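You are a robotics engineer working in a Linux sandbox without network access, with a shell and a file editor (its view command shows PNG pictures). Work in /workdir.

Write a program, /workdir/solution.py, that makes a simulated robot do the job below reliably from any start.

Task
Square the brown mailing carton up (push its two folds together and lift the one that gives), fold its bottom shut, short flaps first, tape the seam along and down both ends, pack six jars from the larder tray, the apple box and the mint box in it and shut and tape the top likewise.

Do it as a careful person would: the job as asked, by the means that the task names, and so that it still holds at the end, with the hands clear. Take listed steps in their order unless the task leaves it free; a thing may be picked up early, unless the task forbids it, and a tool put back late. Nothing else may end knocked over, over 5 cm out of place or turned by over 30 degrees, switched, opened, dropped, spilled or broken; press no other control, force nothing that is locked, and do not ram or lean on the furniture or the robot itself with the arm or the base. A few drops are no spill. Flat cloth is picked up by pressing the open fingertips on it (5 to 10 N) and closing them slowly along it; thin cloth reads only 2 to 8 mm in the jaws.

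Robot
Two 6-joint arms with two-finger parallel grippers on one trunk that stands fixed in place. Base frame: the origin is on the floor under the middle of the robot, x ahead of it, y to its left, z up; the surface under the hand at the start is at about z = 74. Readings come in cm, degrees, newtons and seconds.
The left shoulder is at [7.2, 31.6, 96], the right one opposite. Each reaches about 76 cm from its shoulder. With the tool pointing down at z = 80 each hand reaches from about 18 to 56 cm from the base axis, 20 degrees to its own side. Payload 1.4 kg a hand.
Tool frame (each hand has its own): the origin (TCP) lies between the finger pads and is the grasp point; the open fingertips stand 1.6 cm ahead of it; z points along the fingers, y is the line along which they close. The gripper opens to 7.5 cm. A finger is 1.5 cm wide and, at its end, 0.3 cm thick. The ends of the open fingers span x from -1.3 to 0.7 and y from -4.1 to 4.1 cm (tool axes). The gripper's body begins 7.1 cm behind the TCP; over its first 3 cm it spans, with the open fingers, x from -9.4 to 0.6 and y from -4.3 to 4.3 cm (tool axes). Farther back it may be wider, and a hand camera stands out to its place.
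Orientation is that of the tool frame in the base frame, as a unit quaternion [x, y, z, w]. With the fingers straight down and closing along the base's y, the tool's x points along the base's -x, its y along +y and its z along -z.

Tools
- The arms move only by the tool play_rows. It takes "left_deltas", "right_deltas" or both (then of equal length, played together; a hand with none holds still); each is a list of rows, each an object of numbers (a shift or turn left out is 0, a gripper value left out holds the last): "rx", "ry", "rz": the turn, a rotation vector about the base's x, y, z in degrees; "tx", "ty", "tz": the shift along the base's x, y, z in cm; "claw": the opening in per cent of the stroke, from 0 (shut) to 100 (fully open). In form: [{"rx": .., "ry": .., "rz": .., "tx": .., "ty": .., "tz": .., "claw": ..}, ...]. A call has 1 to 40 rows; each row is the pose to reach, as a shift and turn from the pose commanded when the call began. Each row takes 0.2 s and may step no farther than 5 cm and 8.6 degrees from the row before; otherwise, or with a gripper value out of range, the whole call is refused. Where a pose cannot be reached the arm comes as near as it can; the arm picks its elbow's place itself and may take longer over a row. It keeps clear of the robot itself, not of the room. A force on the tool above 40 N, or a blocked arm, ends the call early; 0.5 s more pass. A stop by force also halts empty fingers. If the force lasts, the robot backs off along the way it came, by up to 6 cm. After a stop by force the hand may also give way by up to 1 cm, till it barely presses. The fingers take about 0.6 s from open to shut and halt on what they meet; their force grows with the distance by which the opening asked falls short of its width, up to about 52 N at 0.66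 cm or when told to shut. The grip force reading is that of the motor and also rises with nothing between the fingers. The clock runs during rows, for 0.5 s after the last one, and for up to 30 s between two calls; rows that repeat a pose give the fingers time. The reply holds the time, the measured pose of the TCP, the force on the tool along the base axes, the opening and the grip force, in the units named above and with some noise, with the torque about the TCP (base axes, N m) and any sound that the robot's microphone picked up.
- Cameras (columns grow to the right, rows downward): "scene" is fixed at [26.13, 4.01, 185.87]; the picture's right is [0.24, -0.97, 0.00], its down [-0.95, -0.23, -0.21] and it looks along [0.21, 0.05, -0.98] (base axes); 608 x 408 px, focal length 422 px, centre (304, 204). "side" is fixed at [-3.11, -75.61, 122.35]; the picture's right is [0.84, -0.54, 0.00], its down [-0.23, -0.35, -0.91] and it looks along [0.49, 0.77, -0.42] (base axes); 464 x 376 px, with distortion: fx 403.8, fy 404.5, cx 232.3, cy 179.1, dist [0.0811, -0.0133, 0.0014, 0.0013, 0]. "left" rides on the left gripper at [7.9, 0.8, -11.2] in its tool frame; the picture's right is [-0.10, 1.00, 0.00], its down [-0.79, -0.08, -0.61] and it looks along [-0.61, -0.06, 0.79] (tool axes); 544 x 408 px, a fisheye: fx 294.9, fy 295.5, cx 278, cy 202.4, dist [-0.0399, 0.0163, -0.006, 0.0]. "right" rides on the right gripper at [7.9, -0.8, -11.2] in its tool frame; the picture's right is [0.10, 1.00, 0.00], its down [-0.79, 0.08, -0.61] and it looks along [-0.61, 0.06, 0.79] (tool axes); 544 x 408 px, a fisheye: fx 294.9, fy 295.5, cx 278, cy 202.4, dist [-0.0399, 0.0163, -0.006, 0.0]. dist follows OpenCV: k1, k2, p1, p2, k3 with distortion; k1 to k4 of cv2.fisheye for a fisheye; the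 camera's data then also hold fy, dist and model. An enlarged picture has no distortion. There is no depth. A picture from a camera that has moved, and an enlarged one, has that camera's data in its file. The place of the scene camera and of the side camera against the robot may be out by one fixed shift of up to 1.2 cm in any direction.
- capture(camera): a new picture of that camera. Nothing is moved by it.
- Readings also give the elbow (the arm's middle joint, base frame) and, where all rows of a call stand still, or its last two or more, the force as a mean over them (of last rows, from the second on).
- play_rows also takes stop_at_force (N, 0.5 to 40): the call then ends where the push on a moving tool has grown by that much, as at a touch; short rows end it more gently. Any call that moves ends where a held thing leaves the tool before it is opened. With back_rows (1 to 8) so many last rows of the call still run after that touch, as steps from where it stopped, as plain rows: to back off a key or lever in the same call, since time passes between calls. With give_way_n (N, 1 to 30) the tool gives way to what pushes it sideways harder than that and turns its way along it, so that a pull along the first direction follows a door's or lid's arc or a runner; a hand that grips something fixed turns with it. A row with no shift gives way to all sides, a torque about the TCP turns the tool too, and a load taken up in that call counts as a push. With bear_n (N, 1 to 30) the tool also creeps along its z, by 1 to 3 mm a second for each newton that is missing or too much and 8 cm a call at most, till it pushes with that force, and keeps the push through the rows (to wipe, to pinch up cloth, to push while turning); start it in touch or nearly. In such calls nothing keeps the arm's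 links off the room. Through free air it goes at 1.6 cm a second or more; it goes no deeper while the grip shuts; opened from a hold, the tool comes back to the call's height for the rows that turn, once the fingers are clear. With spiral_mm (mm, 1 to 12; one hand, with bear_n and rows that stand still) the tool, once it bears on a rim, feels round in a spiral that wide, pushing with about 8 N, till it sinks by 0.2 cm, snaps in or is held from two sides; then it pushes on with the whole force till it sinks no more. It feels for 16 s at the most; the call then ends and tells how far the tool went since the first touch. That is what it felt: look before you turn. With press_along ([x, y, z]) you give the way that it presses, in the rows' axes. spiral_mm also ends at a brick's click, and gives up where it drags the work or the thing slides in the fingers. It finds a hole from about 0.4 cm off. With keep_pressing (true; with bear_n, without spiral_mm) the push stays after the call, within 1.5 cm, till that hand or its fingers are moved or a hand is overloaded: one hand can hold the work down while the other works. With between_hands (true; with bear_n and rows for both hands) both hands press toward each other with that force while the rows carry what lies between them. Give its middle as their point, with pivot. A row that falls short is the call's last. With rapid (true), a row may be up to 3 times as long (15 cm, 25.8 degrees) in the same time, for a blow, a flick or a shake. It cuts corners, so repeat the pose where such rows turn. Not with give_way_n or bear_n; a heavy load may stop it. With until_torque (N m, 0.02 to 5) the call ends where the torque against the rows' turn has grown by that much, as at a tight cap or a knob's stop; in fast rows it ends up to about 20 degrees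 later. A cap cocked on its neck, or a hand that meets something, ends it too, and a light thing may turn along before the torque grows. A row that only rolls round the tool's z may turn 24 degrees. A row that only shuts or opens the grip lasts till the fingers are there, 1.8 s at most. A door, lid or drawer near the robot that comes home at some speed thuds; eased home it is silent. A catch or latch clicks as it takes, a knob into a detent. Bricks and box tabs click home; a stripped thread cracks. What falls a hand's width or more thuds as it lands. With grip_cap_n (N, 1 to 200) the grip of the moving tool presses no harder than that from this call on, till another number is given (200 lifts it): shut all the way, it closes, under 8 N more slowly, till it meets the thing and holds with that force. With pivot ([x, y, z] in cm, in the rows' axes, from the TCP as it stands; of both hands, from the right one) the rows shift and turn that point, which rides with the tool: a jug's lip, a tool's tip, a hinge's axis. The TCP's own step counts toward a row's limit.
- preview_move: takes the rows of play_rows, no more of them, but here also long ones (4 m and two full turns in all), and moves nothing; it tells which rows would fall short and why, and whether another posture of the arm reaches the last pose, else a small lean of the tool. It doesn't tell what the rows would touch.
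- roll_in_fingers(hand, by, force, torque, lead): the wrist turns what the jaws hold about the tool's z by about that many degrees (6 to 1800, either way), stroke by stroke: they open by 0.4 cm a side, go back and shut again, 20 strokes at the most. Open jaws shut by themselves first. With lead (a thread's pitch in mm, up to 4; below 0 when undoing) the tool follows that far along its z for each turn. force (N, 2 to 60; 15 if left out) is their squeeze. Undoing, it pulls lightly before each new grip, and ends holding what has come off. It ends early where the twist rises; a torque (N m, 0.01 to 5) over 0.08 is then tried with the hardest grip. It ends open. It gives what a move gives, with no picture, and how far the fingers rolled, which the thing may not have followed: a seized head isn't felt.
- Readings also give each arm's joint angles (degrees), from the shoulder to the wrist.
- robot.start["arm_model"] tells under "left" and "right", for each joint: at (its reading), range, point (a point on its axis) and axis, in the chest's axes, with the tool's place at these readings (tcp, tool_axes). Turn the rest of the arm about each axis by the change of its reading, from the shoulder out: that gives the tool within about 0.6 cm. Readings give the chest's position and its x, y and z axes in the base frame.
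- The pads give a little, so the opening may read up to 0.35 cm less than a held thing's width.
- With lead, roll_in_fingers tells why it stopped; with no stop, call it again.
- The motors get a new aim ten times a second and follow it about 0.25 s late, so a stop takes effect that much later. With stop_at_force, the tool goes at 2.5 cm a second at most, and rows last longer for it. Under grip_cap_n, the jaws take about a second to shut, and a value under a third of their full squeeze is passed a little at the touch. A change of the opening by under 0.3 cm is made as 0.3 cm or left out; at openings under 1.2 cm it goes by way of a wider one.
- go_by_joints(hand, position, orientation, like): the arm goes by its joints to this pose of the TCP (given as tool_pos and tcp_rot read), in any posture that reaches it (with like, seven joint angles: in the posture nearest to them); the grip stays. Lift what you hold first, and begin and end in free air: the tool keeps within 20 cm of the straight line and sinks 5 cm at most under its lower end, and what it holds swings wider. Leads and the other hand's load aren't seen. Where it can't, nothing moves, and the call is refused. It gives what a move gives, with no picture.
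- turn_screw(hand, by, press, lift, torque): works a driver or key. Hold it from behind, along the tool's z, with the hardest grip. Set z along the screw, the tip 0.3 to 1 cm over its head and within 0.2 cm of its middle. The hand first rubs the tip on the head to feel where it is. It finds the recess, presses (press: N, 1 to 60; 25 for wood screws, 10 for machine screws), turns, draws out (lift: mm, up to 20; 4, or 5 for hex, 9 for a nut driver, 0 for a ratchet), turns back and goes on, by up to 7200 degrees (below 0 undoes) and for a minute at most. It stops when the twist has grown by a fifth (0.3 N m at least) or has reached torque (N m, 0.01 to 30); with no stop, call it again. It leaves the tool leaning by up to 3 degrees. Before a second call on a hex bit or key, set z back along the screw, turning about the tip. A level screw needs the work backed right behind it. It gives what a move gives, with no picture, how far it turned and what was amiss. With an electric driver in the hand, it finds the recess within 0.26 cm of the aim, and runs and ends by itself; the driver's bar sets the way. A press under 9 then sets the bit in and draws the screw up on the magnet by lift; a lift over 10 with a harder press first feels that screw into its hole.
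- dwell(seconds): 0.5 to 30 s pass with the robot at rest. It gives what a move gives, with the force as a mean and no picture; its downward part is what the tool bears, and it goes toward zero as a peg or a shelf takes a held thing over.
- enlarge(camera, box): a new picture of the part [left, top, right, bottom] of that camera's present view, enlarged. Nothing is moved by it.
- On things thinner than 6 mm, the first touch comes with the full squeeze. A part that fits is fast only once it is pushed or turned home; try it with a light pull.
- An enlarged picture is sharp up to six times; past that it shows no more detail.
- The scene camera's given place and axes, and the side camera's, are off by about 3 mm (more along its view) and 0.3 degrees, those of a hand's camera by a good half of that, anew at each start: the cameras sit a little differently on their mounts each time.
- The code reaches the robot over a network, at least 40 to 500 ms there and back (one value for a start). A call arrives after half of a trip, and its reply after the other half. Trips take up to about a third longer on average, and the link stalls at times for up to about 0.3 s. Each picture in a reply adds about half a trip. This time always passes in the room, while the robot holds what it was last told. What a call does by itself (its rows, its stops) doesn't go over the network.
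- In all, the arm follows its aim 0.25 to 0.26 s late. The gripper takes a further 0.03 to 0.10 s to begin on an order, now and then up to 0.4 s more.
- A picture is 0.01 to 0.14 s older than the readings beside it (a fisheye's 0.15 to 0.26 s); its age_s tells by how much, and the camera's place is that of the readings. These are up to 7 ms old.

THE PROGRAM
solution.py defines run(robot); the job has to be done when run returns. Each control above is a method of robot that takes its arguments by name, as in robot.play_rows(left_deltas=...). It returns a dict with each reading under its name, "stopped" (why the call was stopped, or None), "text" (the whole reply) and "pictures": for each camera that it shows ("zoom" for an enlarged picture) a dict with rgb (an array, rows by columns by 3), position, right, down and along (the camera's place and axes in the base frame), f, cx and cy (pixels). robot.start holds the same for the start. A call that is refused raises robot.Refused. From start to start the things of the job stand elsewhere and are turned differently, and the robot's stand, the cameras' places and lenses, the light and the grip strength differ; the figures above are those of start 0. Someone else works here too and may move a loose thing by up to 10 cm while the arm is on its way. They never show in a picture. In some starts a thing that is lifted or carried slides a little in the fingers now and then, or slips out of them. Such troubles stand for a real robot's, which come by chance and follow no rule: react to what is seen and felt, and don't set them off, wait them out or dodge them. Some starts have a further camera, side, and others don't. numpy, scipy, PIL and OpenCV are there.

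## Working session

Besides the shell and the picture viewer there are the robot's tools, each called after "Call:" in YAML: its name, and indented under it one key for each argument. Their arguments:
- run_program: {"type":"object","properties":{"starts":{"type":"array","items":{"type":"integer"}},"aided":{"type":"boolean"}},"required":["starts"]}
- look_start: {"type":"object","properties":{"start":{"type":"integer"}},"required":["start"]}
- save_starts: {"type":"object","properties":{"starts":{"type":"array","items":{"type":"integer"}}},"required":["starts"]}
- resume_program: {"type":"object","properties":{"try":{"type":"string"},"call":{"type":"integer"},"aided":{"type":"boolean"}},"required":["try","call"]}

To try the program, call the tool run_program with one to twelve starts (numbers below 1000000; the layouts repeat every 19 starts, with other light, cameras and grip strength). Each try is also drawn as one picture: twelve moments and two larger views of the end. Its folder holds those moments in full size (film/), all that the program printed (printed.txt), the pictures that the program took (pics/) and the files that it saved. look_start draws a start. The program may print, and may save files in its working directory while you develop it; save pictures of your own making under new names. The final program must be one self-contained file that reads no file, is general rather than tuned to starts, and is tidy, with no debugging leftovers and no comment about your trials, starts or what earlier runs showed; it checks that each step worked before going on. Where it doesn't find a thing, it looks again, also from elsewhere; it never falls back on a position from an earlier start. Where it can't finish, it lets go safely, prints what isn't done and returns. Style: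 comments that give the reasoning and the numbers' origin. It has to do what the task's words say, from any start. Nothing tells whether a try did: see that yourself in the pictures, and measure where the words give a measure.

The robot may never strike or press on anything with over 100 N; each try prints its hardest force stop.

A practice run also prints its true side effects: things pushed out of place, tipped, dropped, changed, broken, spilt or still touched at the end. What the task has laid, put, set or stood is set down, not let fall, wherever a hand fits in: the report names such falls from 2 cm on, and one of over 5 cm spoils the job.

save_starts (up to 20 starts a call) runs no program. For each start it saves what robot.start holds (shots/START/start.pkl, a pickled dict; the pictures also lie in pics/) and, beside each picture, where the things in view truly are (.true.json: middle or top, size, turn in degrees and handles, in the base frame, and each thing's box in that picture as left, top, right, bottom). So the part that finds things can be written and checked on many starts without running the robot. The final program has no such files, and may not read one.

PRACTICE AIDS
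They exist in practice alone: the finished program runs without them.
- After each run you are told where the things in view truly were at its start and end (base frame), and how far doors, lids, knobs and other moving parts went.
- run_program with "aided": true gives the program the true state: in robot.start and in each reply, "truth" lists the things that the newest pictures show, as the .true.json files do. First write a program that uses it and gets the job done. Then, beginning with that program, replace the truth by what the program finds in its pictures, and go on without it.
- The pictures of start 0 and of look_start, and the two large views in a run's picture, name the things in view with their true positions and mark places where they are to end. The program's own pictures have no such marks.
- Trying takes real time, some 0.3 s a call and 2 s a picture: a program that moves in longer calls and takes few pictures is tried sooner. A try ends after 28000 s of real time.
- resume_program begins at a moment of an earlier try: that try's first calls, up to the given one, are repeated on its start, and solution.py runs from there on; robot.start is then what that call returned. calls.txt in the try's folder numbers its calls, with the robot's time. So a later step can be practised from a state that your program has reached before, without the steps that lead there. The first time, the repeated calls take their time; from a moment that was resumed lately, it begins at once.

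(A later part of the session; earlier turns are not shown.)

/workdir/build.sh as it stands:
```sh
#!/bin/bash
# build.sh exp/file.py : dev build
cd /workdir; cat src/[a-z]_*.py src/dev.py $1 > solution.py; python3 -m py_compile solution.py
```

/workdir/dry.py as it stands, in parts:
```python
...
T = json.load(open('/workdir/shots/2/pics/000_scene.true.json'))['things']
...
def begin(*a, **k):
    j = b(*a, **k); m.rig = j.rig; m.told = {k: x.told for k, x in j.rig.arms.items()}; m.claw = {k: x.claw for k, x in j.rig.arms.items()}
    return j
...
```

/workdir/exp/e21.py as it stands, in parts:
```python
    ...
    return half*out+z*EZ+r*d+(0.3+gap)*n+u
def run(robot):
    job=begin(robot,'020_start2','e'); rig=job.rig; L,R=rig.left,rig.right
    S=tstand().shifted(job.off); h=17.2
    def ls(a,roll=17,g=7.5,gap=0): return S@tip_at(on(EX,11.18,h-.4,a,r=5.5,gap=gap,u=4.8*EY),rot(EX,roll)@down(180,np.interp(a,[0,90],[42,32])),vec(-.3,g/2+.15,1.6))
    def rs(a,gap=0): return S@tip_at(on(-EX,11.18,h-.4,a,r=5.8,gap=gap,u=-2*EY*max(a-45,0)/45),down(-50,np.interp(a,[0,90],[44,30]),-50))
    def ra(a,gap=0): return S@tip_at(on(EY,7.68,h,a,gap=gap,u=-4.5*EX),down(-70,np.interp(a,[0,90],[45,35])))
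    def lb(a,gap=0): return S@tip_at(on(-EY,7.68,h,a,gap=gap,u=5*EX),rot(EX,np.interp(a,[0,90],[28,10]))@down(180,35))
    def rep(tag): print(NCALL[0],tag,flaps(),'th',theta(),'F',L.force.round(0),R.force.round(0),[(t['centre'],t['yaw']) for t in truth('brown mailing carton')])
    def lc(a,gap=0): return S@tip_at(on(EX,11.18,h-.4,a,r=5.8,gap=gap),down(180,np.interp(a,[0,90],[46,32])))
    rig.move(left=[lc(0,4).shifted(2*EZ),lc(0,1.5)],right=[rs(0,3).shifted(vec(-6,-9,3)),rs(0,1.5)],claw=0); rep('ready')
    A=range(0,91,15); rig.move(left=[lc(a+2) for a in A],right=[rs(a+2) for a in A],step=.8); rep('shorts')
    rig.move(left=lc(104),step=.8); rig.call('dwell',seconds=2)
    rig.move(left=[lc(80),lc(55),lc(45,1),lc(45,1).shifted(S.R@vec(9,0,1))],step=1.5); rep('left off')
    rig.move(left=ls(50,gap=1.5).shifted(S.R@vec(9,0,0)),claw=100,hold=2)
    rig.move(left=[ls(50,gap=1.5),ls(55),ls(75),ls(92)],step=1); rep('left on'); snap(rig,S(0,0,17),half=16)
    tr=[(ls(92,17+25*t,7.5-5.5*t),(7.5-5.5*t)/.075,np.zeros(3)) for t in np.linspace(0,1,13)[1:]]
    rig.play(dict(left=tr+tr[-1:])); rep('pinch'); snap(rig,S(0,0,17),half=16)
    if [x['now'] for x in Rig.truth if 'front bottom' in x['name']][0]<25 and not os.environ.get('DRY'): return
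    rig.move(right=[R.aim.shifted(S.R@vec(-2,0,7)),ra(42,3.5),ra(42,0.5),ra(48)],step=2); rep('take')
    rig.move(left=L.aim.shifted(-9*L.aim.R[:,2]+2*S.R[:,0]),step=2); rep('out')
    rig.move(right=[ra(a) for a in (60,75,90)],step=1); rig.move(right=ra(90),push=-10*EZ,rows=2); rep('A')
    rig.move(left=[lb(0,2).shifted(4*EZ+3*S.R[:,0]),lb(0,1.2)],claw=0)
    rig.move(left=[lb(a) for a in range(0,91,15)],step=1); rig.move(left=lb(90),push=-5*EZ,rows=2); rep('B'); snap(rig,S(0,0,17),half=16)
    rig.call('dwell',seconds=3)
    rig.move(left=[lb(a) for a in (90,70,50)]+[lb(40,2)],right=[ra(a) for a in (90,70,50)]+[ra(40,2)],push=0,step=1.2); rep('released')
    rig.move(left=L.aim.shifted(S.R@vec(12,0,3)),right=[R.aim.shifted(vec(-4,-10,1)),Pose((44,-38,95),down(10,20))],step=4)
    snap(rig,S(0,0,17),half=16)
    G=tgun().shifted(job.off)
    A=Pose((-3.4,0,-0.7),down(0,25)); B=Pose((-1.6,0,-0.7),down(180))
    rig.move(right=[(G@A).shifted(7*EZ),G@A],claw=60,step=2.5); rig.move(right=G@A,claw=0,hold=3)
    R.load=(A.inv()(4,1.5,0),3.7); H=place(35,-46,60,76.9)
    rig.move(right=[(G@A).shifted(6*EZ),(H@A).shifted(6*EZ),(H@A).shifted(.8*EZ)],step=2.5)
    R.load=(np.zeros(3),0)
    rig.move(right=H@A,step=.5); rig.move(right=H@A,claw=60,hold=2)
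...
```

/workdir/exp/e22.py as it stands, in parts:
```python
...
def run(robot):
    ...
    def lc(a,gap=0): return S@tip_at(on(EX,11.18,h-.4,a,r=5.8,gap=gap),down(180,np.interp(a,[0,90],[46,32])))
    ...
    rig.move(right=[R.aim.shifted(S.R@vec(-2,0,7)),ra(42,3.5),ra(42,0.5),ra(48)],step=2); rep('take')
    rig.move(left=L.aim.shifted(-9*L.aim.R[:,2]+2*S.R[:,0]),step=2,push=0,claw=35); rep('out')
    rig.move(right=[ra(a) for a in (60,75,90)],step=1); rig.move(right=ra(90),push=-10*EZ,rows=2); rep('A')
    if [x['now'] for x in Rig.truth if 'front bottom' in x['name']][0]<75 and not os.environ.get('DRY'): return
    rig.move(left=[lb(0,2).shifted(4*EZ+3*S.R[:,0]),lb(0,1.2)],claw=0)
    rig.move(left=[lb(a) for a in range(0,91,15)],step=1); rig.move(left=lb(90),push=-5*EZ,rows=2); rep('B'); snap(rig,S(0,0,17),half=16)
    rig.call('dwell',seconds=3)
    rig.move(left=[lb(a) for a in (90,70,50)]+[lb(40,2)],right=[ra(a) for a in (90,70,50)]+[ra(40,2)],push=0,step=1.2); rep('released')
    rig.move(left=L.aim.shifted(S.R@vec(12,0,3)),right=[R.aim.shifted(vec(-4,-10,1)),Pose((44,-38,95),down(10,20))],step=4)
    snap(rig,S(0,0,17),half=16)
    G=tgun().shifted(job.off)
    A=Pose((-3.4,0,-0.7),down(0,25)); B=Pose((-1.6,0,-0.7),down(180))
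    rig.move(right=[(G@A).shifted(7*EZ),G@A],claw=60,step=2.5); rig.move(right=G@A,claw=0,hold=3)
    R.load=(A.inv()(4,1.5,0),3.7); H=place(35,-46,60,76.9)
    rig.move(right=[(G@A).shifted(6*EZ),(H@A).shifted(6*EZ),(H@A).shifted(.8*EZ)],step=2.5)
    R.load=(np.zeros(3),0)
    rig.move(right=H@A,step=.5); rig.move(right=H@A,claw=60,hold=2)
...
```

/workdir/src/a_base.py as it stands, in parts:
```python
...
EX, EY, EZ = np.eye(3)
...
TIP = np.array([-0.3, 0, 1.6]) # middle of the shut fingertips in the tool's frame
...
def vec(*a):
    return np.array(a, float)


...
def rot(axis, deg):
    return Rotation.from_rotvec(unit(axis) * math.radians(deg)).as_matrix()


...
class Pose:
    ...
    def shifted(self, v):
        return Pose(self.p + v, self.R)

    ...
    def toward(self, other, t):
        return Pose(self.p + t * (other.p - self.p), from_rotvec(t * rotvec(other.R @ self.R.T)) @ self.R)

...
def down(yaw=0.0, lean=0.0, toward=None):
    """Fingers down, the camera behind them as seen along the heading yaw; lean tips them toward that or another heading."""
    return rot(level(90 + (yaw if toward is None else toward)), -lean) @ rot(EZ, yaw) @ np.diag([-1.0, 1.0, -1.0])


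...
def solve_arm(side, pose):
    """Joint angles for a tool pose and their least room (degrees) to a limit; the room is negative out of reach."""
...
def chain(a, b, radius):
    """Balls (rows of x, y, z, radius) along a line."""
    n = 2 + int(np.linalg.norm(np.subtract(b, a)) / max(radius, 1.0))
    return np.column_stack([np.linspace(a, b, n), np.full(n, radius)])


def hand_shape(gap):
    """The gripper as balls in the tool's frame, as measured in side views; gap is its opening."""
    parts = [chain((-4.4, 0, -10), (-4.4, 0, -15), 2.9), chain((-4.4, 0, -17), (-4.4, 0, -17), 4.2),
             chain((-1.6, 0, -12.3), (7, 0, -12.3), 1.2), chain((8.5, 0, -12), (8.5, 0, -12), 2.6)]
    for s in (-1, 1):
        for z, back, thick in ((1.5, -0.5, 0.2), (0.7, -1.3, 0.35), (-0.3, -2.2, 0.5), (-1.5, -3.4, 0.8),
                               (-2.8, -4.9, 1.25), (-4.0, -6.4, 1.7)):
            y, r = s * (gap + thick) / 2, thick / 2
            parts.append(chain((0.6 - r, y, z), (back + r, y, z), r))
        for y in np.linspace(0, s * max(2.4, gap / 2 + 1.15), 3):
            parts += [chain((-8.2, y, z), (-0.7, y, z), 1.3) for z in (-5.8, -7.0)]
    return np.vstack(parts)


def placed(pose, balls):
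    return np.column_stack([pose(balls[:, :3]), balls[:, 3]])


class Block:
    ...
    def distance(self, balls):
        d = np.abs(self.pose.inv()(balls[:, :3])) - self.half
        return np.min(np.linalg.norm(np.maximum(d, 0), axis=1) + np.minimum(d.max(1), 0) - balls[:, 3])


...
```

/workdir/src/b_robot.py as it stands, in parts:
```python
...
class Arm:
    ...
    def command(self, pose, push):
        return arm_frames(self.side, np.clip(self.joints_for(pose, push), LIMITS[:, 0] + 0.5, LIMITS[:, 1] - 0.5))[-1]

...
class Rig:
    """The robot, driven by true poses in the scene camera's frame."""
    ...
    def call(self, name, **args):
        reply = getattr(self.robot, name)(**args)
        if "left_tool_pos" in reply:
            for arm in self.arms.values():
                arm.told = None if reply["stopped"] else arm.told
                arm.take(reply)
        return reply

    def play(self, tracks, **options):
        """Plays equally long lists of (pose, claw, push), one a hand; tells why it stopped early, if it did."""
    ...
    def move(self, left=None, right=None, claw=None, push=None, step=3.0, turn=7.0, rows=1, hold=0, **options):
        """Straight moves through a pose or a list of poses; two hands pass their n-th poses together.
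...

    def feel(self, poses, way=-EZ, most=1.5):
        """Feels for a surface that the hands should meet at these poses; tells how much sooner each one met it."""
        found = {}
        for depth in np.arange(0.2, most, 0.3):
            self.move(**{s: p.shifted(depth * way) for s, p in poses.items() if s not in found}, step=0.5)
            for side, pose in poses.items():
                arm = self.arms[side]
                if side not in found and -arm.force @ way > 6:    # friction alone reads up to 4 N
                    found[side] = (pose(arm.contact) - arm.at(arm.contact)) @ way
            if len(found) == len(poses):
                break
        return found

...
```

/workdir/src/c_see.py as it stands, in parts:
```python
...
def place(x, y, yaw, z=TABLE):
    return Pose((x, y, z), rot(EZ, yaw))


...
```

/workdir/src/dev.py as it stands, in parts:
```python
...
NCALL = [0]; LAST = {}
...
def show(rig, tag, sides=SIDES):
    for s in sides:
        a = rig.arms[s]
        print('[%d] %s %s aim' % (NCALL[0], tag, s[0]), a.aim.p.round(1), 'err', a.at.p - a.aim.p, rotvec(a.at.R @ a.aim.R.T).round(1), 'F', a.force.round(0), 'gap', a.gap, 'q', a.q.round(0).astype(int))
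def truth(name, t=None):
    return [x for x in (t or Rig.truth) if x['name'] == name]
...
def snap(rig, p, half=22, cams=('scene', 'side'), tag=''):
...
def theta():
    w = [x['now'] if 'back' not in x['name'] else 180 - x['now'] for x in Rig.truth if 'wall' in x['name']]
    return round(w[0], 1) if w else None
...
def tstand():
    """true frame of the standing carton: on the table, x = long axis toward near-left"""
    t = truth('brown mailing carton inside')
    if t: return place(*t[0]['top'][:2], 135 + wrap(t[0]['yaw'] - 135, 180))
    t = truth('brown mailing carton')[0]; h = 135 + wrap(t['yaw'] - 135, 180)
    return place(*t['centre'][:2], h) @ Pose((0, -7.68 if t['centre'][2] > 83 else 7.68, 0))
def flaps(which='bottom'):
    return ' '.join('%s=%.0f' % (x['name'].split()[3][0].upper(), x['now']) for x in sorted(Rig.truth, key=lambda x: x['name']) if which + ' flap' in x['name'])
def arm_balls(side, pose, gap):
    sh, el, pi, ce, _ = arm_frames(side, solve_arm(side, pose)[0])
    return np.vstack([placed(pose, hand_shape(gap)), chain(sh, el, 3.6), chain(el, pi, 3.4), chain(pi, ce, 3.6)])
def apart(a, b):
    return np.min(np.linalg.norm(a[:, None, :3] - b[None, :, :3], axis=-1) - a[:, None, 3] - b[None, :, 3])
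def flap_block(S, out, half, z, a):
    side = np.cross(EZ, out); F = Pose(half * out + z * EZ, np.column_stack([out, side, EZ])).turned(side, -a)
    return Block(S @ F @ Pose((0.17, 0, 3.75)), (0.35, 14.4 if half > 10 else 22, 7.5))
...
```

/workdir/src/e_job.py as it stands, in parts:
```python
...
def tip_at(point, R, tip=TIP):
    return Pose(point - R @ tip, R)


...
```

View /workdir/v.png

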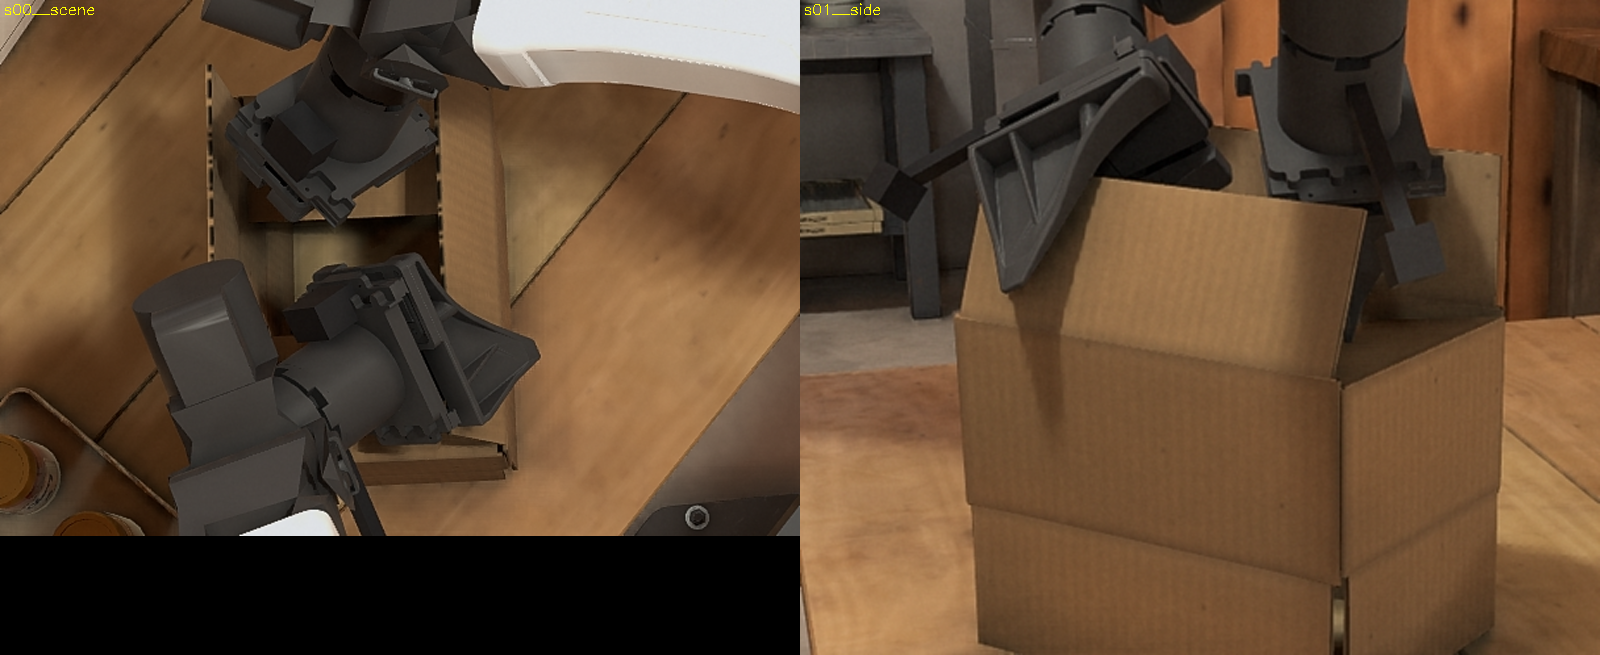

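```bash
cd /workdir && python3 - <<'E'
s=open('src/a_base.py').read()
old=s[s.index("        for y in np.linspace(0, s * max(2.4"):s.index("    return np.vstack(parts)")]
new='''        parts.append(chain((-8.3, s * (gap / 2 + 1.2), -5.9), (-0.6, s * (gap / 2 + 1.2), -5.9), 1.2))
        parts += [chain((-8.5, s * y, -8.0), (-0.3, s * y, -8.0), 0.9) for y in (1.1, 3.4)]
'''
open('src/a_base.py','w').write(s.replace(old,new))
E
cat > k.py <<'E'
exec(open('/workdir/off.py').read())
def on(out,half,z,a,r=6.0,gap=0.0,u=0):
    a=math.radians(a); n=out*math.cos(a)+EZ*math.sin(a); d=-out*math.sin(a)+EZ*math.cos(a)
    return half*out+z*EZ+r*d+(0.3+gap)*n+u
H0=hand_shape(0)
CASES=[(place(43.4,-3.3,132),17.2),(place(46,7,132),17.2),(place(44,3,132),10.4)]
def score(p,sg,verbose=False):
    y,r,yaw,lean,tow,ll=p; out=[]
    for S,h in CASES:
        R=S@tip_at(on(-EX,11.18,h-.4,99,r=r,u=y*EY),down(yaw,lean,tow)); b=placed(R,H0)
        dA=min(flap_block(S,sg*EY,7.68,h,a).distance(b) for a in (0,12,24,36,48))
        dB=flap_block(S,-sg*EY,7.68,h,0).distance(b)
        room=solve_arm('right',R)[1]; ap=99; dL=99
        for roll,g in ((17,7.5),(45,1.8)):
            L=S@tip_at(on(EX,11.18,h-.4,100,r=5.5,u=sg*4.8*EY),rot(EX,sg*roll)@down(180,ll),vec(-.3,sg*(g/2+.15),1.6))
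            ap=min(ap,apart(arm_balls('left',L,g),arm_balls('right',R,0))); room=min(room,solve_arm('left',L)[1])
            dL=min(dL,flap_block(S,-sg*EY,7.68,h,0).distance(placed(L,hand_shape(g))))
        out.append((dA,dB+.7,room/8,ap-.5,dL))
    if verbose: print(np.array(out))
    return np.min(out)
rng=np.random.default_rng(0)
for sg in (1,-1):
    best=None
    for st in ([-3,5.5,-10,30,-40,35],[0,5.5,-50,30,-50,35],[-1,4.5,-90,20,-60,35]):
        p=np.array(st,float); s=score(p,sg)
        for it in range(250):
            q=p+rng.normal(size=6)*[.5,.3,8,3,8,2]*rng.choice([.3,1]); q[1]=np.clip(q[1],4.5,6); q[5]=np.clip(q[5],20,40)
            t=score(q,sg)
            if t>s: p,s=q,t
        print(sg,p.round(1),round(s,2))
        if best is None or s>best[0]: best=(s,p)
    score(best[1],sg,True)
E
time python3 k.py
```

```text
1 [ -2.7   4.7 -20.7  22.7 -66.9  34.8] -0.08
1 [ -2.8   5.  -56.9  28.8 -65.4  29.9] 0.15
1 [ -2.5   4.8 -89.8  26.6 -95.3  35.3] 0.56
[[0.56 1.84 5.15 3.5  0.92]
 [0.56 1.84 0.58 3.5  0.92]
 [0.56 1.84 4.62 3.5  0.92]]
-1 [ -1.2   4.5  -5.5  33.2 -53.4  36.6] 1.01
-1 [  0.2   4.7 -30.7  29.1 -47.1  38.4] 0.99
-1 [  1.2   5.3 -90.   31.  -85.6  36.6] 1.01
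[[1.38 1.33 6.53 4.3  1.01]
 [1.38 1.33 5.29 4.3  1.01]
 [1.38 1.33 4.99 4.3  1.01]]
real	0m27.678s
user	0m25.368s
sys	0m2.265s
```

```bash
cd /workdir && python3 - <<'E'
s=open('exp/e21.py').read()
head=s[:s.index("def run(robot):")]
tail=s[s.index("    rig.move(left=L.aim.shifted(S.R@vec(12,0,3))"):]
body='''def run(robot):
    job=begin(robot,'020_start2','e'); S=tstand().shifted(job.off); h=17.2
    job=begin(robot,'020_start2','e',at=('026_start2',98)); rig=job.rig; L,R=rig.left,rig.right
    def ls(a,roll=17,g=7.5,gap=0): return S@tip_at(on(EX,11.18,h-.4,a,r=5.5,gap=gap,u=-4.8*EY),rot(EX,-roll)@down(180,36),vec(-.3,-g/2-.15,1.6))
    def la(a,roll,g,r=5.6,gap=0): return S@tip_at(on(-EY,7.68,h,a,r=r,gap=gap,u=5.7*EX),rot(EX,-roll)@down(180,36),vec(-.3,g/2+.15,1.6))
    def rb(a,gap=0): return S@tip_at(on(EY,7.68,h,a,r=5.6,gap=gap,u=-2*EX),down(-85,np.interp(a,[0,90],[46,35])))
    def rep(tag): print(NCALL[0],tag,flaps(),'th',theta(),'F',L.force.round(0),R.force.round(0),'gap',L.gap,[(t['centre'],t['yaw']) for t in truth('brown mailing carton')])
    def back(): return 99 if os.environ.get('DRY') else [x['now'] for x in Rig.truth if 'back bottom' in x['name']][0]
    rig.move(right=S@tip_at(on(-EX,11.18,h-.4,99,r=5.4,u=1*EY),down(-88,30)),step=.8,turn=4)
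    rig.move(left=ls(50,gap=1.5).shifted(S.R@vec(9,0,0)),claw=100,hold=2)
    rig.move(left=[ls(50,gap=1.5),ls(55),ls(75),ls(100)],step=1); rep('left on')
    tr=[(ls(100,17+30*t,7.5-4.2*t),(7.5-4.2*t)/.075) for t in np.linspace(0,1,11)[1:]]
    tr=[(p,c,-p.R[:,1]*3*(k+1)/10) for k,(p,c) in enumerate(tr)]
    if rig.play(dict(left=tr+tr[-1:])): rig.play(dict(left=tr[-1:]*2))
    rep('pinch'); show(rig,'pinch',['left']); snap(rig,S(0,0,17),half=16)
    if back()<30: return
    rig.move(left=[la(47,40,3.3,r=4),la(48,25,3.3),la(50,0,3.3)],step=1,turn=6); rep('slid')
    rig.move(right=[R.aim.shifted(4*EZ),rb(0,2).shifted(5*EZ),rb(0,1.2)],step=2.5); rep('right out')
    rig.move(left=[la(65,-8,3.3),la(80,-15,3.3),la(90,-15,3.3)],push=-4*EZ,step=1); rep('A')
    rig.move(left=la(90,-10,0,r=5.2),claw=0,push=-12*EZ,rows=4); rep('A shut'); snap(rig,S(0,0,17),half=16)
    if back()<70: return
    rig.move(right=[rb(a) for a in range(0,91,15)],step=1); rig.move(right=rb(90),push=-6*EZ,rows=2); rep('B'); snap(rig,S(0,0,17),half=16)
    rig.call('dwell',seconds=2)
    rig.move(right=[rb(a) for a in (90,70,50)]+[rb(40,2)],push=0,step=1.2)
    rig.move(left=[la(a,-10,0) for a in (90,70,50)]+[la(40,-10,0,gap=2)],push=0,step=1.2); rep('released')
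'''
open('exp/e23.py','w').write(head+body+tail)
E
./build.sh exp/e23.py && python3 dry.py
```

```text
dry time 66
```

Call:
resume_program:
  try: "026_start2"
  call: 98
  aided: true

```text
start 2: the program ran to its end; ended at 204 s after 6 calls; force stops 0; side effects: pc carton back bottom is still touched; pc carton right bottom is still touched; pc carton left bottom is still touched; picture: runs/028_start2/film.png
truly, at the start (base frame, cm): brown mailing carton middle [42.4, 0.3, 74.2], turned -110.0 degrees; jar middle [57.4, 30.7, 77.7], turned -90.0 degrees; brown mailing carton inside top [38.4, 1.7, 81.8], turned -110.0 degrees; jar middle [57.4, 22.3, 77.7], turned -81.0 degrees; jar middle [49.5, 30.7, 77.7], turned -81.0 degrees; jar middle [49.5, 22.3, 77.7], turned -99.0 degrees; jar middle [41.6, 30.7, 77.7], turned -99.0 degrees; jar middle [41.6, 22.3, 77.7], turned -90.0 degrees; apple box middle [43.8, -51.8, 77.6], turned -102.0 degrees; mint box middle [56.1, -49.3, 77.6], turned -58.0 degrees; brown mailing carton back bottom flap middle [29.1, -10.8, 75.1], turned to 0.0 degrees (shut 90.0, open 0.0); brown mailing carton back wall middle [37.1, -13.8, 75.1], turned to 178.0 degrees (shut 90.0, open 0.0); brown mailing carton right bottom flap middle [28.2, -14.2, 74.4], turned to -0.0 degrees (shut 90.0, open 0.0); brown mailing carton right wall middle [35.9, -17.1, 74.4], turned to 2.0 degrees (shut 90.0, open 0.0); brown mailing carton back top flap middle [45.2, -16.8, 75.1], turned to 0.0 degrees (shut 90.0, open 0.0); brown mailing carton right top flap middle [43.6, -19.9, 74.4], turned to -0.0 degrees (shut 90.0, open 0.0)
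truly, at the end (base frame, cm): brown mailing carton middle [36.3, -9.2, 86.4], turned -48.0 degrees; jar middle [57.4, 30.7, 77.7], turned -90.0 degrees; brown mailing carton inside top [42.0, -4.1, 90.6], turned -48.0 degrees; jar middle [57.4, 22.3, 77.7], turned -81.0 degrees; jar middle [49.5, 30.7, 77.7], turned -81.0 degrees; jar middle [49.5, 22.3, 77.7], turned -99.0 degrees; jar middle [41.6, 30.7, 77.7], turned -99.0 degrees; jar middle [41.6, 22.3, 77.7], turned -90.0 degrees; apple box middle [43.8, -51.8, 77.6], turned -102.0 degrees; mint box middle [56.1, -49.3, 77.6], turned -58.0 degrees; brown mailing carton right bottom flap middle [47.3, -9.7, 90.1], turned to 101.0 degrees (shut 90.0, open 0.0); brown mailing carton back bottom flap middle [47.0, -0.3, 94.8], turned to 21.9 degrees (shut 90.0, open 0.0); brown mailing carton right wall middle [49.7, -12.6, 86.4], turned to 87.9 degrees (shut 90.0, open 0.0); brown mailing carton left bottom flap middle [37.2, 1.1, 91.0], turned to 86.9 degrees (shut 90.0, open 0.0); brown mailing carton back wall middle [48.1, 0.6, 86.4], turned to 92.1 degrees (shut 90.0, open 0.0); brown mailing carton front bottom flap middle [36.3, -9.2, 95.0], turned to 0.6 degrees (shut 90.0, open 0.0)
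truly, parts that move: brown mailing carton back bottom flap turns from 90 (shut) to 0 (open) degrees: 0 at the start, -0.9 to 21.9 on the way, 21.9 at the end; brown mailing carton back wall turns from 90 (shut) to 0 (open) degrees: 178 at the start, 88.5 to 178 on the way, 92.1 at the end; brown mailing carton right bottom flap turns from 90 (shut) to 0 (open) degrees: -0 at the start, -0 to 101 on the way, 101 at the end; brown mailing carton right wall turns from 90 (shut) to 0 (open) degrees: 2 at the start, 2 to 91.5 on the way, 87.9 at the end; brown mailing carton back top flap turns from 90 (shut) to 0 (open) degrees: 0 at the start, 0 to 0 on the way, 0 at the end; brown mailing carton right top flap turns from 90 (shut) to 0 (open) degrees: -0 at the start, -0 to -0 on the way, -0 at the end; brown mailing carton front bottom flap turns from 90 (shut) to 0 (open) degrees: 0.6 at the start, 0.6 to 0.6 on the way, 0.6 at the end; brown mailing carton front top flap turns from 90 (shut) to 0 (open) degrees: 1.3 at the start, 1.3 to 1.3 on the way, 1.3 at the end
101 left on B=-1 F=1 L=90 R=98 th 91.5 F [-6.  3. 15.] [2. 0. 2.] gap 7.51 [([37.2, -8.6, 86.4], -50.0)]
102 pinch B=22 F=1 L=87 R=101 th 87.9 F [4. 1. 9.] [1. 0. 3.] gap 3.33 [([36.3, -9.2, 86.4], -48.0)]
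[102] pinch l aim [43.3  5.6 92.2] err [ 0.52 -0.21  1.11] [-1.2 -2.4  0.3] F [4. 1. 9.] gap 3.33 q [ 49  15 118  -3 127 -24]
[104] T : C [36.3, -9.2, 86.4] yaw -48 tilt 90; backB=22; backW=92; frontB=1; leftB=87; rightB=101; rightW=88
```

```bash
cd /workdir && python3 - <<'E'
s=open('exp/e23.py').read()
s=s.replace("    job=begin(robot,'020_start2','e',at=('026_start2',98)); rig=job.rig;","    rig=job.rig;")
s=s.replace("def ls(a,roll=17,g=7.5,gap=0): return S@tip_at(on(EX,11.18,h-.4,a,r=5.5,gap=gap,u=-4.8*EY),rot(EX,-roll)@down(180,36)","def ls(a,roll=22,g=7.5,gap=0): return S@tip_at(on(EX,11.18,h-.4,a,r=4.7,gap=gap,u=-4.2*EY),rot(EX,-roll)@down(180,40)")
s=s.replace("u=5.7*EX),rot(EX,-roll)@down(180,36)","u=6.5*EX),rot(EX,-roll)@down(180,40)")
s=s.replace("    rig.move(right=S@tip_at(on(-EX,11.18,h-.4,99,r=5.4,u=1*EY),down(-88,30)),step=.8,turn=4)\n",
'''    def lc(a,gap=0): return S@tip_at(on(EX,11.18,h-.4,a,r=5.4,gap=gap,u=.7*EY),down(180,np.interp(a,[0,90],[46,32])))
    def rs(a,gap=0): return S@tip_at(on(-EX,11.18,h-.4,a,r=5.2,gap=gap,u=.7*EY),down(np.interp(a,[30,100],[-55,-88]),np.interp(a,[0,60,100],[44,31,29]),np.interp(a,[0,30,100],[-50,-55,-86])))
    rig.move(left=[lc(0,4).shifted(2*EZ),lc(0,1.5)],right=[rs(0,3).shifted(vec(-6,-9,3)),rs(0,1.5)],claw=0)
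    A=np.linspace(0,101,8); rig.move(left=[lc(a) for a in A],right=[rs(a) for a in A],step=.8); rep('shorts')
    rig.move(left=[lc(80),lc(55),lc(45,1),lc(45,1).shifted(S.R@vec(9,0,1))],step=1.5); rep('left off')
''')
s=s.replace("ls(100)],step=1)","ls(101)],step=1)").replace("ls(100,17+30*t,7.5-4.2*t),(7.5-4.2*t)/.075","ls(101,22+26*t,7.5-5.0*t),(7.5-5.0*t)/.075")
s=s.replace("rig.move(left=[la(47,40,3.3,r=4),la(48,25,3.3),la(50,0,3.3)],step=1,turn=6)","rig.move(left=[la(48,42,2.5,r=4),la(49,25,2.5,r=5.8),la(50,0,2.5,r=5.8)],step=1,turn=6)").replace(",3.3)",",2.5)")
open('exp/e24.py','w').write(s)
E
./build.sh exp/e24.py && python3 dry.py; cat > k.py <<'E'
exec(open('/workdir/off.py').read())
exec(open('/workdir/exp/e24.py').read().split('def run')[0])
S=place(43.4,-3.3,132); h=17.2
def rs(a,gap=0): return S@tip_at(on(-EX,11.18,h-.4,a,r=5.2,gap=gap,u=.7*EY),down(np.interp(a,[30,100],[-55,-88]),np.interp(a,[0,60,100],[44,31,29]),np.interp(a,[0,30,100],[-50,-55,-86])))
for a in np.linspace(0,101,8):
    b=placed(rs(a),hand_shape(0)); print(round(a),[round(flap_block(S,o,hf,z,an).distance(b),1) for o,hf,z,an in ((EY,7.68,h,0),(-EY,7.68,h,0),(-EY,7.68,h,48),(-EX,11.18,h-.4,a))])
E
python3 k.py
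```

```text
dry time 75
0 [np.float64(3.5), np.float64(7.9), np.float64(2.7), np.float64(-0.3)]
14 [np.float64(3.0), np.float64(7.8), np.float64(2.6), np.float64(-0.2)]
29 [np.float64(2.8), np.float64(7.5), np.float64(2.5), np.float64(-0.2)]
43 [np.float64(2.6), np.float64(7.0), np.float64(2.4), np.float64(-0.2)]
58 [np.float64(2.4), np.float64(6.3), np.float64(2.1), np.float64(-0.2)]
72 [np.float64(1.8), np.float64(5.5), np.float64(1.6), np.float64(-0.2)]
87 [np.float64(1.2), np.float64(4.7), np.float64(1.1), np.float64(-0.1)]
101 [np.float64(1.3), np.float64(4.1), np.float64(0.7), np.float64(-0.1)]
```

Call:
resume_program:
  try: "020_start2"
  call: 93
  aided: true

```text
start 2: the program ran to its end; ended at 208 s after 14 calls; force stops 0; side effects: pc carton back bottom is still touched; pc carton front bottom is still touched; picture: runs/029_start2/film.png
truly, at the start (base frame, cm): brown mailing carton middle [42.4, 0.3, 74.2], turned -110.0 degrees; jar middle [57.4, 30.7, 77.7], turned -90.0 degrees; brown mailing carton inside top [38.4, 1.7, 81.8], turned -110.0 degrees; jar middle [57.4, 22.3, 77.7], turned -81.0 degrees; jar middle [49.5, 30.7, 77.7], turned -81.0 degrees; jar middle [49.5, 22.3, 77.7], turned -99.0 degrees; jar middle [41.6, 30.7, 77.7], turned -99.0 degrees; jar middle [41.6, 22.3, 77.7], turned -90.0 degrees; apple box middle [43.8, -51.8, 77.6], turned -102.0 degrees; mint box middle [56.1, -49.3, 77.6], turned -58.0 degrees; brown mailing carton back bottom flap middle [29.1, -10.8, 75.1], turned to 0.0 degrees (shut 90.0, open 0.0); brown mailing carton back wall middle [37.1, -13.8, 75.1], turned to 178.0 degrees (shut 90.0, open 0.0); brown mailing carton right bottom flap middle [28.2, -14.2, 74.4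], turned to -0.0 degrees (shut 90.0, open 0.0); brown mailing carton right wall middle [35.9, -17.1, 74.4], turned to 2.0 degrees (shut 90.0, open 0.0); brown mailing carton back top flap middle [45.2, -16.8, 75.1], turned to 0.0 degrees (shut 90.0, open 0.0); brown mailing carton right top flap middle [43.6, -19.9, 74.4], turned to -0.0 degrees (shut 90.0, open 0.0)
truly, at the end (base frame, cm): brown mailing carton middle [33.1, -11.7, 86.8], turned -45.0 degrees; jar middle [57.4, 30.7, 77.7], turned -90.0 degrees; brown mailing carton inside top [38.6, -6.1, 90.8], turned -45.0 degrees; jar middle [57.4, 22.3, 77.7], turned -81.0 degrees; jar middle [49.5, 30.7, 77.7], turned -81.0 degrees; jar middle [49.5, 22.3, 77.7], turned -99.0 degrees; jar middle [41.6, 30.7, 77.7], turned -99.0 degrees; jar middle [41.6, 22.3, 77.7], turned -90.0 degrees; apple box middle [43.8, -51.8, 77.6], turned -102.0 degrees; mint box middle [56.1, -49.3, 77.6], turned -58.0 degrees; brown mailing carton front bottom flap middle [33.2, -11.6, 95.5], turned to -1.3 degrees (shut 90.0, open 0.0); brown mailing carton back bottom flap middle [44.8, -0.5, 95.0], turned to -8.6 degrees (shut 90.0, open 0.0); brown mailing carton left bottom flap middle [32.9, -0.6, 93.4], turned to 51.5 degrees (shut 90.0, open 0.0); brown mailing carton right bottom flap middle [44.5, -11.7, 92.9], turned to 60.7 degrees (shut 90.0, open 0.0); brown mailing carton back wall middle [44.3, -1.1, 86.4], turned to 92.0 degrees (shut 90.0, open 0.0); brown mailing carton left wall middle [30.7, 1.5, 86.6], turned to 88.0 degrees (shut 90.0, open 0.0)
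truly, parts that move: brown mailing carton back bottom flap turns from 90 (shut) to 0 (open) degrees: 0 at the start, -8.6 to 31.7 on the way, -8.6 at the end; brown mailing carton back wall turns from 90 (shut) to 0 (open) degrees: 178 at the start, 90.4 to 178 on the way, 92 at the end; brown mailing carton right bottom flap turns from 90 (shut) to 0 (open) degrees: -0 at the start, -0 to 102.8 on the way, 60.7 at the end; brown mailing carton right wall turns from 90 (shut) to 0 (open) degrees: 2 at the start, 2 to 89.9 on the way, 87.4 at the end; brown mailing carton back top flap turns from 90 (shut) to 0 (open) degrees: 0 at the start, 0 to 0 on the way, 0 at the end; brown mailing carton right top flap turns from 90 (shut) to 0 (open) degrees: -0 at the start, -0 to -0 on the way, -0 at the end; brown mailing carton front bottom flap turns from 90 (shut) to 0 (open) degrees: 0.6 at the start, -1.3 to 1.1 on the way, -1.3 at the end; brown mailing carton front top flap turns from 90 (shut) to 0 (open) degrees: 1.3 at the start, 1.3 to 1.3 on the way, 1.3 at the end
95 shorts B=-1 F=1 L=100 R=100 th 89.6 F [-2.  3.  4.] [-2. -3.  5.] gap 0.0 [([37.7, -8.2, 86.4], -48.0)]
96 left off B=-1 F=1 L=51 R=100 th 89.6 F [ 1. -1.  0.] [ 0. -2.  4.] gap 0.0 [([37.7, -8.2, 86.4], -48.0)]
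98 left on B=-1 F=1 L=93 R=100 th 89.6 F [0. 0. 3.] [ 1. -1.  4.] gap 7.48 [([37.7, -8.2, 86.4], -48.0)]
99 pinch B=32 F=1 L=86 R=102 th 87.4 F [ 3. -0.  8.] [ 0. -1.  3.] gap 2.52 [([36.9, -9.1, 86.4], -45.0)]
[99] pinch l aim [42.1  5.7 91.9] err [ 0.65 -0.31  1.28] [-2.8 -3.   0.9] F [ 3. -0.  8.] gap 2.52 q [ 50  12 126 -12 126 -26]
[101] T : C [36.8, -9.1, 86.4] yaw -45 tilt 90; backB=32; backW=93; frontB=1; leftB=86; rightB=102; rightW=87
102 slid B=12 F=0 L=66 R=103 th 87.4 F [-0.  2.  0.] [-1. -1.  4.] gap 2.48 [([36.8, -11.6, 86.4], -32.0)]
103 right out B=12 F=1 L=66 R=88 th 87.5 F [-1.  1. -1.] [-1. -1.  7.] gap 2.48 [([36.8, -11.5, 86.4], -32.0)]
104 A B=-0 F=1 L=71 R=61 th 87.6 F [-1.  3. 19.] [ 0. -1.  4.] gap 2.62 [([36.4, -12.2, 86.4], -32.0)]
105 A shut B=-8 F=-1 L=52 R=61 th 88.1 F [-2.  1. 23.] [1. 1. 0.] gap 0.31 [([33.1, -11.7, 86.9], -45.0)]
[107] T : C [33.1, -11.7, 86.8] yaw -45 tilt 92; backB=-9; backW=92; frontB=-1; leftB=52; leftW=88; rightB=61
```

```bash
cd /workdir && cat > exp/e25.py <<'E'
def on(out,half,z,a,r=6.0,gap=0.0,u=0):
    a=math.radians(a); n=out*math.cos(a)+EZ*math.sin(a); d=-out*math.sin(a)+EZ*math.cos(a)
    return half*out+z*EZ+r*d+(0.3+gap)*n+u
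def run(robot):
    job=begin(robot,'020_start2','e'); S=tstand().shifted(job.off); h=17.2
    job=begin(robot,'020_start2','e',at=('029_start2',95)); rig=job.rig; L,R=rig.left,rig.right
    def rep(tag): print(NCALL[0],tag,flaps(),'th',theta(),'F',L.force.round(0),R.force.round(0),Rig.time,round(time.time()%1000))
    def lc(a,gap=0): return S@tip_at(on(EX,11.18,h-.4,a,r=5.4,gap=gap,u=.7*EY),down(180,np.interp(a,[0,90],[46,32])))
    for t in (1,1,2,4):
        for k in range(t): rig.call('dwell',seconds=30)
        rig.move(left=[lc(80),lc(55)],step=1.5); rep('after %d more'%(30*t))
        rig.move(left=[lc(80),lc(101)],step=1.5)
    rig.move(left=[lc(80),lc(55)],step=1.5); rep('off'); rig.call('dwell',seconds=30); rep('30 s free')
E
./build.sh exp/e25.py && python3 dry.py
```

```text
dry time 284
```

Call:
resume_program:
  try: "029_start2"
  call: 95
  aided: true

```text
start 2: the program ran to its end; ended at 476 s after 18 calls; force stops 0; side effects: pc carton right bottom is still touched; picture: runs/030_start2/film.png
truly, at the start (base frame, cm): brown mailing carton middle [42.4, 0.3, 74.2], turned -110.0 degrees; jar middle [57.4, 30.7, 77.7], turned -90.0 degrees; brown mailing carton inside top [38.4, 1.7, 81.8], turned -110.0 degrees; jar middle [57.4, 22.3, 77.7], turned -81.0 degrees; jar middle [49.5, 30.7, 77.7], turned -81.0 degrees; jar middle [49.5, 22.3, 77.7], turned -99.0 degrees; jar middle [41.6, 30.7, 77.7], turned -99.0 degrees; jar middle [41.6, 22.3, 77.7], turned -90.0 degrees; apple box middle [43.8, -51.8, 77.6], turned -102.0 degrees; mint box middle [56.1, -49.3, 77.6], turned -58.0 degrees; brown mailing carton back bottom flap middle [29.1, -10.8, 75.1], turned to 0.0 degrees (shut 90.0, open 0.0); brown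 mailing carton back wall middle [37.1, -13.8, 75.1], turned to 178.0 degrees (shut 90.0, open 0.0); brown mailing carton right bottom flap middle [28.2, -14.2, 74.4], turned to -0.0 degrees (shut 90.0, open 0.0); brown mailing carton right wall middle [35.9, -17.1, 74.4], turned to 2.0 degrees (shut 90.0, open 0.0); brown mailing carton back top flap middle [45.2, -16.8, 75.1], turned to 0.0 degrees (shut 90.0, open 0.0); brown mailing carton right top flap middle [43.6, -19.9, 74.4], turned to -0.0 degrees (shut 90.0, open 0.0)
truly, at the end (base frame, cm): brown mailing carton middle [37.7, -8.2, 86.4], turned -48.0 degrees; jar middle [57.4, 30.7, 77.7], turned -90.0 degrees; brown mailing carton inside top [43.4, -3.1, 90.6], turned -48.0 degrees; jar middle [57.4, 22.3, 77.7], turned -81.0 degrees; jar middle [49.5, 30.7, 77.7], turned -81.0 degrees; jar middle [49.5, 22.3, 77.7], turned -99.0 degrees; jar middle [41.6, 30.7, 77.7], turned -99.0 degrees; jar middle [41.6, 22.3, 77.7], turned -90.0 degrees; apple box middle [43.8, -51.8, 77.6], turned -102.0 degrees; mint box middle [56.1, -49.3, 77.6], turned -58.0 degrees; brown mailing carton right bottom flap middle [48.4, -8.6, 90.1], turned to 101.5 degrees (shut 90.0, open 0.0); brown mailing carton left bottom flap middle [38.2, 2.8, 92.7], turned to 59.8 degrees (shut 90.0, open 0.0); brown mailing carton right wall middle [50.9, -11.4, 86.4], turned to 89.5 degrees (shut 90.0, open 0.0); brown mailing carton left wall middle [36.0, 5.3, 86.4], turned to 89.5 degrees (shut 90.0, open 0.0); brown mailing carton front bottom flap middle [37.7, -8.1, 95.0], turned to 0.5 degrees (shut 90.0, open 0.0); brown mailing carton back bottom flap middle [49.2, 2.0, 95.0], turned to -0.5 degrees (shut 90.0, open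 0.0)
truly, parts that move: brown mailing carton back bottom flap turns from 90 (shut) to 0 (open) degrees: 0 at the start, -0.6 to 0 on the way, -0.5 at the end; brown mailing carton back wall turns from 90 (shut) to 0 (open) degrees: 178 at the start, 178 to 178 on the way, 178 at the end; brown mailing carton right bottom flap turns from 90 (shut) to 0 (open) degrees: -0 at the start, -0 to 101.5 on the way, 101.5 at the end; brown mailing carton right wall turns from 90 (shut) to 0 (open) degrees: 2 at the start, 2 to 89.9 on the way, 89.5 at the end; brown mailing carton back top flap turns from 90 (shut) to 0 (open) degrees: 0 at the start, 0 to 0 on the way, 0 at the end; brown mailing carton right top flap turns from 90 (shut) to 0 (open) degrees: -0 at the start, -0 to -0 on the way, -0 at the end; brown mailing carton front bottom flap turns from 90 (shut) to 0 (open) degrees: 0.6 at the start, 0.5 to 0.6 on the way, 0.5 at the end; brown mailing carton front top flap turns from 90 (shut) to 0 (open) degrees: 1.3 at the start, 1.3 to 1.3 on the way, 1.3 at the end
97 after 30 more B=-1 F=1 L=60 R=101 th 89.6 F [ 2. -2.  0.] [ 1. -1.  3.] 214.6 673
100 after 30 more B=-1 F=1 L=60 R=101 th 89.6 F [ 2. -2.  1.] [ 0. -2.  4.] 248.9 722
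104 after 60 more B=-1 F=0 L=60 R=101 th 89.6 F [ 1. -1.  0.] [ 0. -1.  4.] 314.2 817
110 after 120 more B=-0 F=0 L=60 R=101 th 89.5 F [ 2. -2.  0.] [0. 0. 3.] 441.3 9
112 off B=-0 F=0 L=60 R=102 th 89.5 F [ 3. -2.  0.] [0. 0. 4.] 444.8 13
113 30 s free B=-0 F=0 L=60 R=102 th 89.5 F [ 1. -1.  0.] [ 0. -1.  2.] 475.7 48
```

```bash
cd /workdir && python3 - <<'E'
s=open('src/b_robot.py').read()
s=s.replace('''    def feel(self, poses''','''    def settle(self, *sides, most=15.0):
        """Pushes harder by what it takes to bring the contact points to their aims against a springy load."""
        pushes = {}
        for side in sides:
            arm = self.arms[side]
            here = arm.command(arm.aim, arm.push)(arm.contact)
            give = np.column_stack([arm.command(arm.aim, arm.push + e)(arm.contact) - here for e in np.eye(3)])
            push = arm.push + np.linalg.lstsq(give, arm.aim(arm.contact) - arm.at(arm.contact), rcond=None)[0]
            pushes[side] = push * min(1.0, most / (np.linalg.norm(push) + 1e-9))
        return self.move(**{s: self.arms[s].aim for s in sides}, push=pushes, hold=1)

    def feel(self, poses''')
open('src/b_robot.py','w').write(s)
s=open('exp/e24.py').read()
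head=s[:s.index("def run(robot):")]
tail=s[s.index("    rig.move(left=L.aim.shifted(S.R@vec(12,0,3))"):]
body='''def run(robot):
    job=begin(robot,'020_start2','e'); S=tstand().shifted(job.off); h=17.2
    job=begin(robot,'020_start2','e',at=('029_start2',96)); rig=job.rig; L,R=rig.left,rig.right
    def ls(a,roll=25,g=7.5,gap=0): return S@tip_at(on(EX,11.18,h-.4,a,r=4.7,gap=gap,u=-5*EY),rot(EX,-roll)@down(180,45),vec(-.3,-g/2-.15,1.6))
    def lg(a,g=0,r=1.5): return S@tip_at(on(-EY,7.68,h,a,r=r,gap=-.3,u=6.5*EX),rot(EX,-a)@down(180,45),vec(-.3,max(g/2-.18,0),1.6))
    def ra(a,gap=0): return S@tip_at(on(-EY,7.68,h,a,r=4.8,gap=gap,u=-6*EX),down(-85,22))
    def lb(a,gap=0): return S@tip_at(on(EY,7.68,h,a,r=5.6,gap=gap,u=6.5*EX),rot(EX,-np.interp(a,[0,90],[25,8]))@down(180,40))
    def rep(tag): print(NCALL[0],tag,flaps(),'th',theta(),'F',L.force.round(0),R.force.round(0),'gap',L.gap,'err',S.R.T@(L.at(TIP)-L.aim(TIP)),'push',(S.R.T@L.push).round(1),[(t['centre'],t['yaw']) for t in truth('brown mailing carton')])
    def back(): return 99 if os.environ.get('DRY') else [x['now'] for x in Rig.truth if 'back bottom' in x['name']][0]
    def play(tr):
        if rig.play(dict(left=tr+tr[-1:])): rig.play(dict(left=tr[-1:]*2))
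    rig.move(left=ls(50,gap=1.5).shifted(S.R@vec(9,0,0)),claw=100,hold=2)
    rig.move(left=[ls(50,gap=1.5),ls(55)],step=1.5); rig.move(left=ls(101),push=-4.5*EZ,step=.6); rep('left on')
    rig.settle('left'); rep('settled'); p0=L.push
    tr=[(ls(101,25+23*t,7.5-4.6*t),(7.5-4.6*t)/.075,t) for t in np.linspace(0,1,11)[1:]]
    play([(p,c,p0-p.R[:,1]*2.5*t) for p,c,t in tr]); rep('pinch'); p0,a0=L.push,L.aim
    play([(a0.toward(lg(48),t),2.9*(1-t)/.075,p0*(1-t)) for t in np.linspace(0,1,7)[1:]]); rep('grip'); snap(rig,S(0,0,17),half=16)
    if back()<30: return
    rig.move(right=[R.aim.shifted(6.5*EZ),ra(62,3)],step=2)
    rig.move(left=[lg(55),lg(63)],step=1,turn=4); rep('63')
    rig.move(right=ra(60),push=-2*EZ,step=1); rep('taken'); snap(rig,S(0,0,17),half=16)
    rig.move(left=L.aim,claw=10,hold=2); rig.move(left=L.aim.shifted(S.R@vec(8,0,0)-2*L.aim.R[:,2]),step=2); rep('left out')
    rig.move(right=[ra(75),ra(90)],push=-5*EZ,step=1); rig.move(right=ra(90),push=-13*EZ,rows=2); rep('A')
    if back()<70: return
    rig.move(left=[lb(0,1.5).shifted(9*S.R[:,0]),lb(0,1.2)],claw=0)
    rig.move(left=[lb(a) for a in range(0,91,15)],push=-2*EZ,step=1); rig.move(left=lb(90),push=-8*EZ,rows=2); rep('B'); snap(rig,S(0,0,17),half=16)
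    rig.call('dwell',seconds=3)
    rig.move(left=[lb(a) for a in (90,70,50)]+[lb(40,2)],push=0,step=1.2)
    rig.move(right=[ra(a) for a in (90,70,55)]+[ra(50,1).shifted(5*EZ)],push=0,step=1.2); rep('released')
'''
open('exp/e26.py','w').write(head+body+tail.replace("R.aim.shifted(vec(-4,-10,1))","R.aim.shifted(vec(-4,-14,0))"))
E
./build.sh exp/e26.py && python3 dry.py
```

```text
  [121] LIMIT right room -16.4 at row 10/11 [ 51.05  -4.89 101.65] [ 29.  55.  14.  86.  83. -15.]
dry time 73
```

```bash
cd /workdir && sed -i 's/\[ra(50,1).shifted(5\*EZ)\]/[S@tip_at(vec(-6,-3,h+6.5),down(-85,30))]/' exp/e26.py && ./build.sh exp/e26.py && python3 dry.py
```

```text
dry time 73
```

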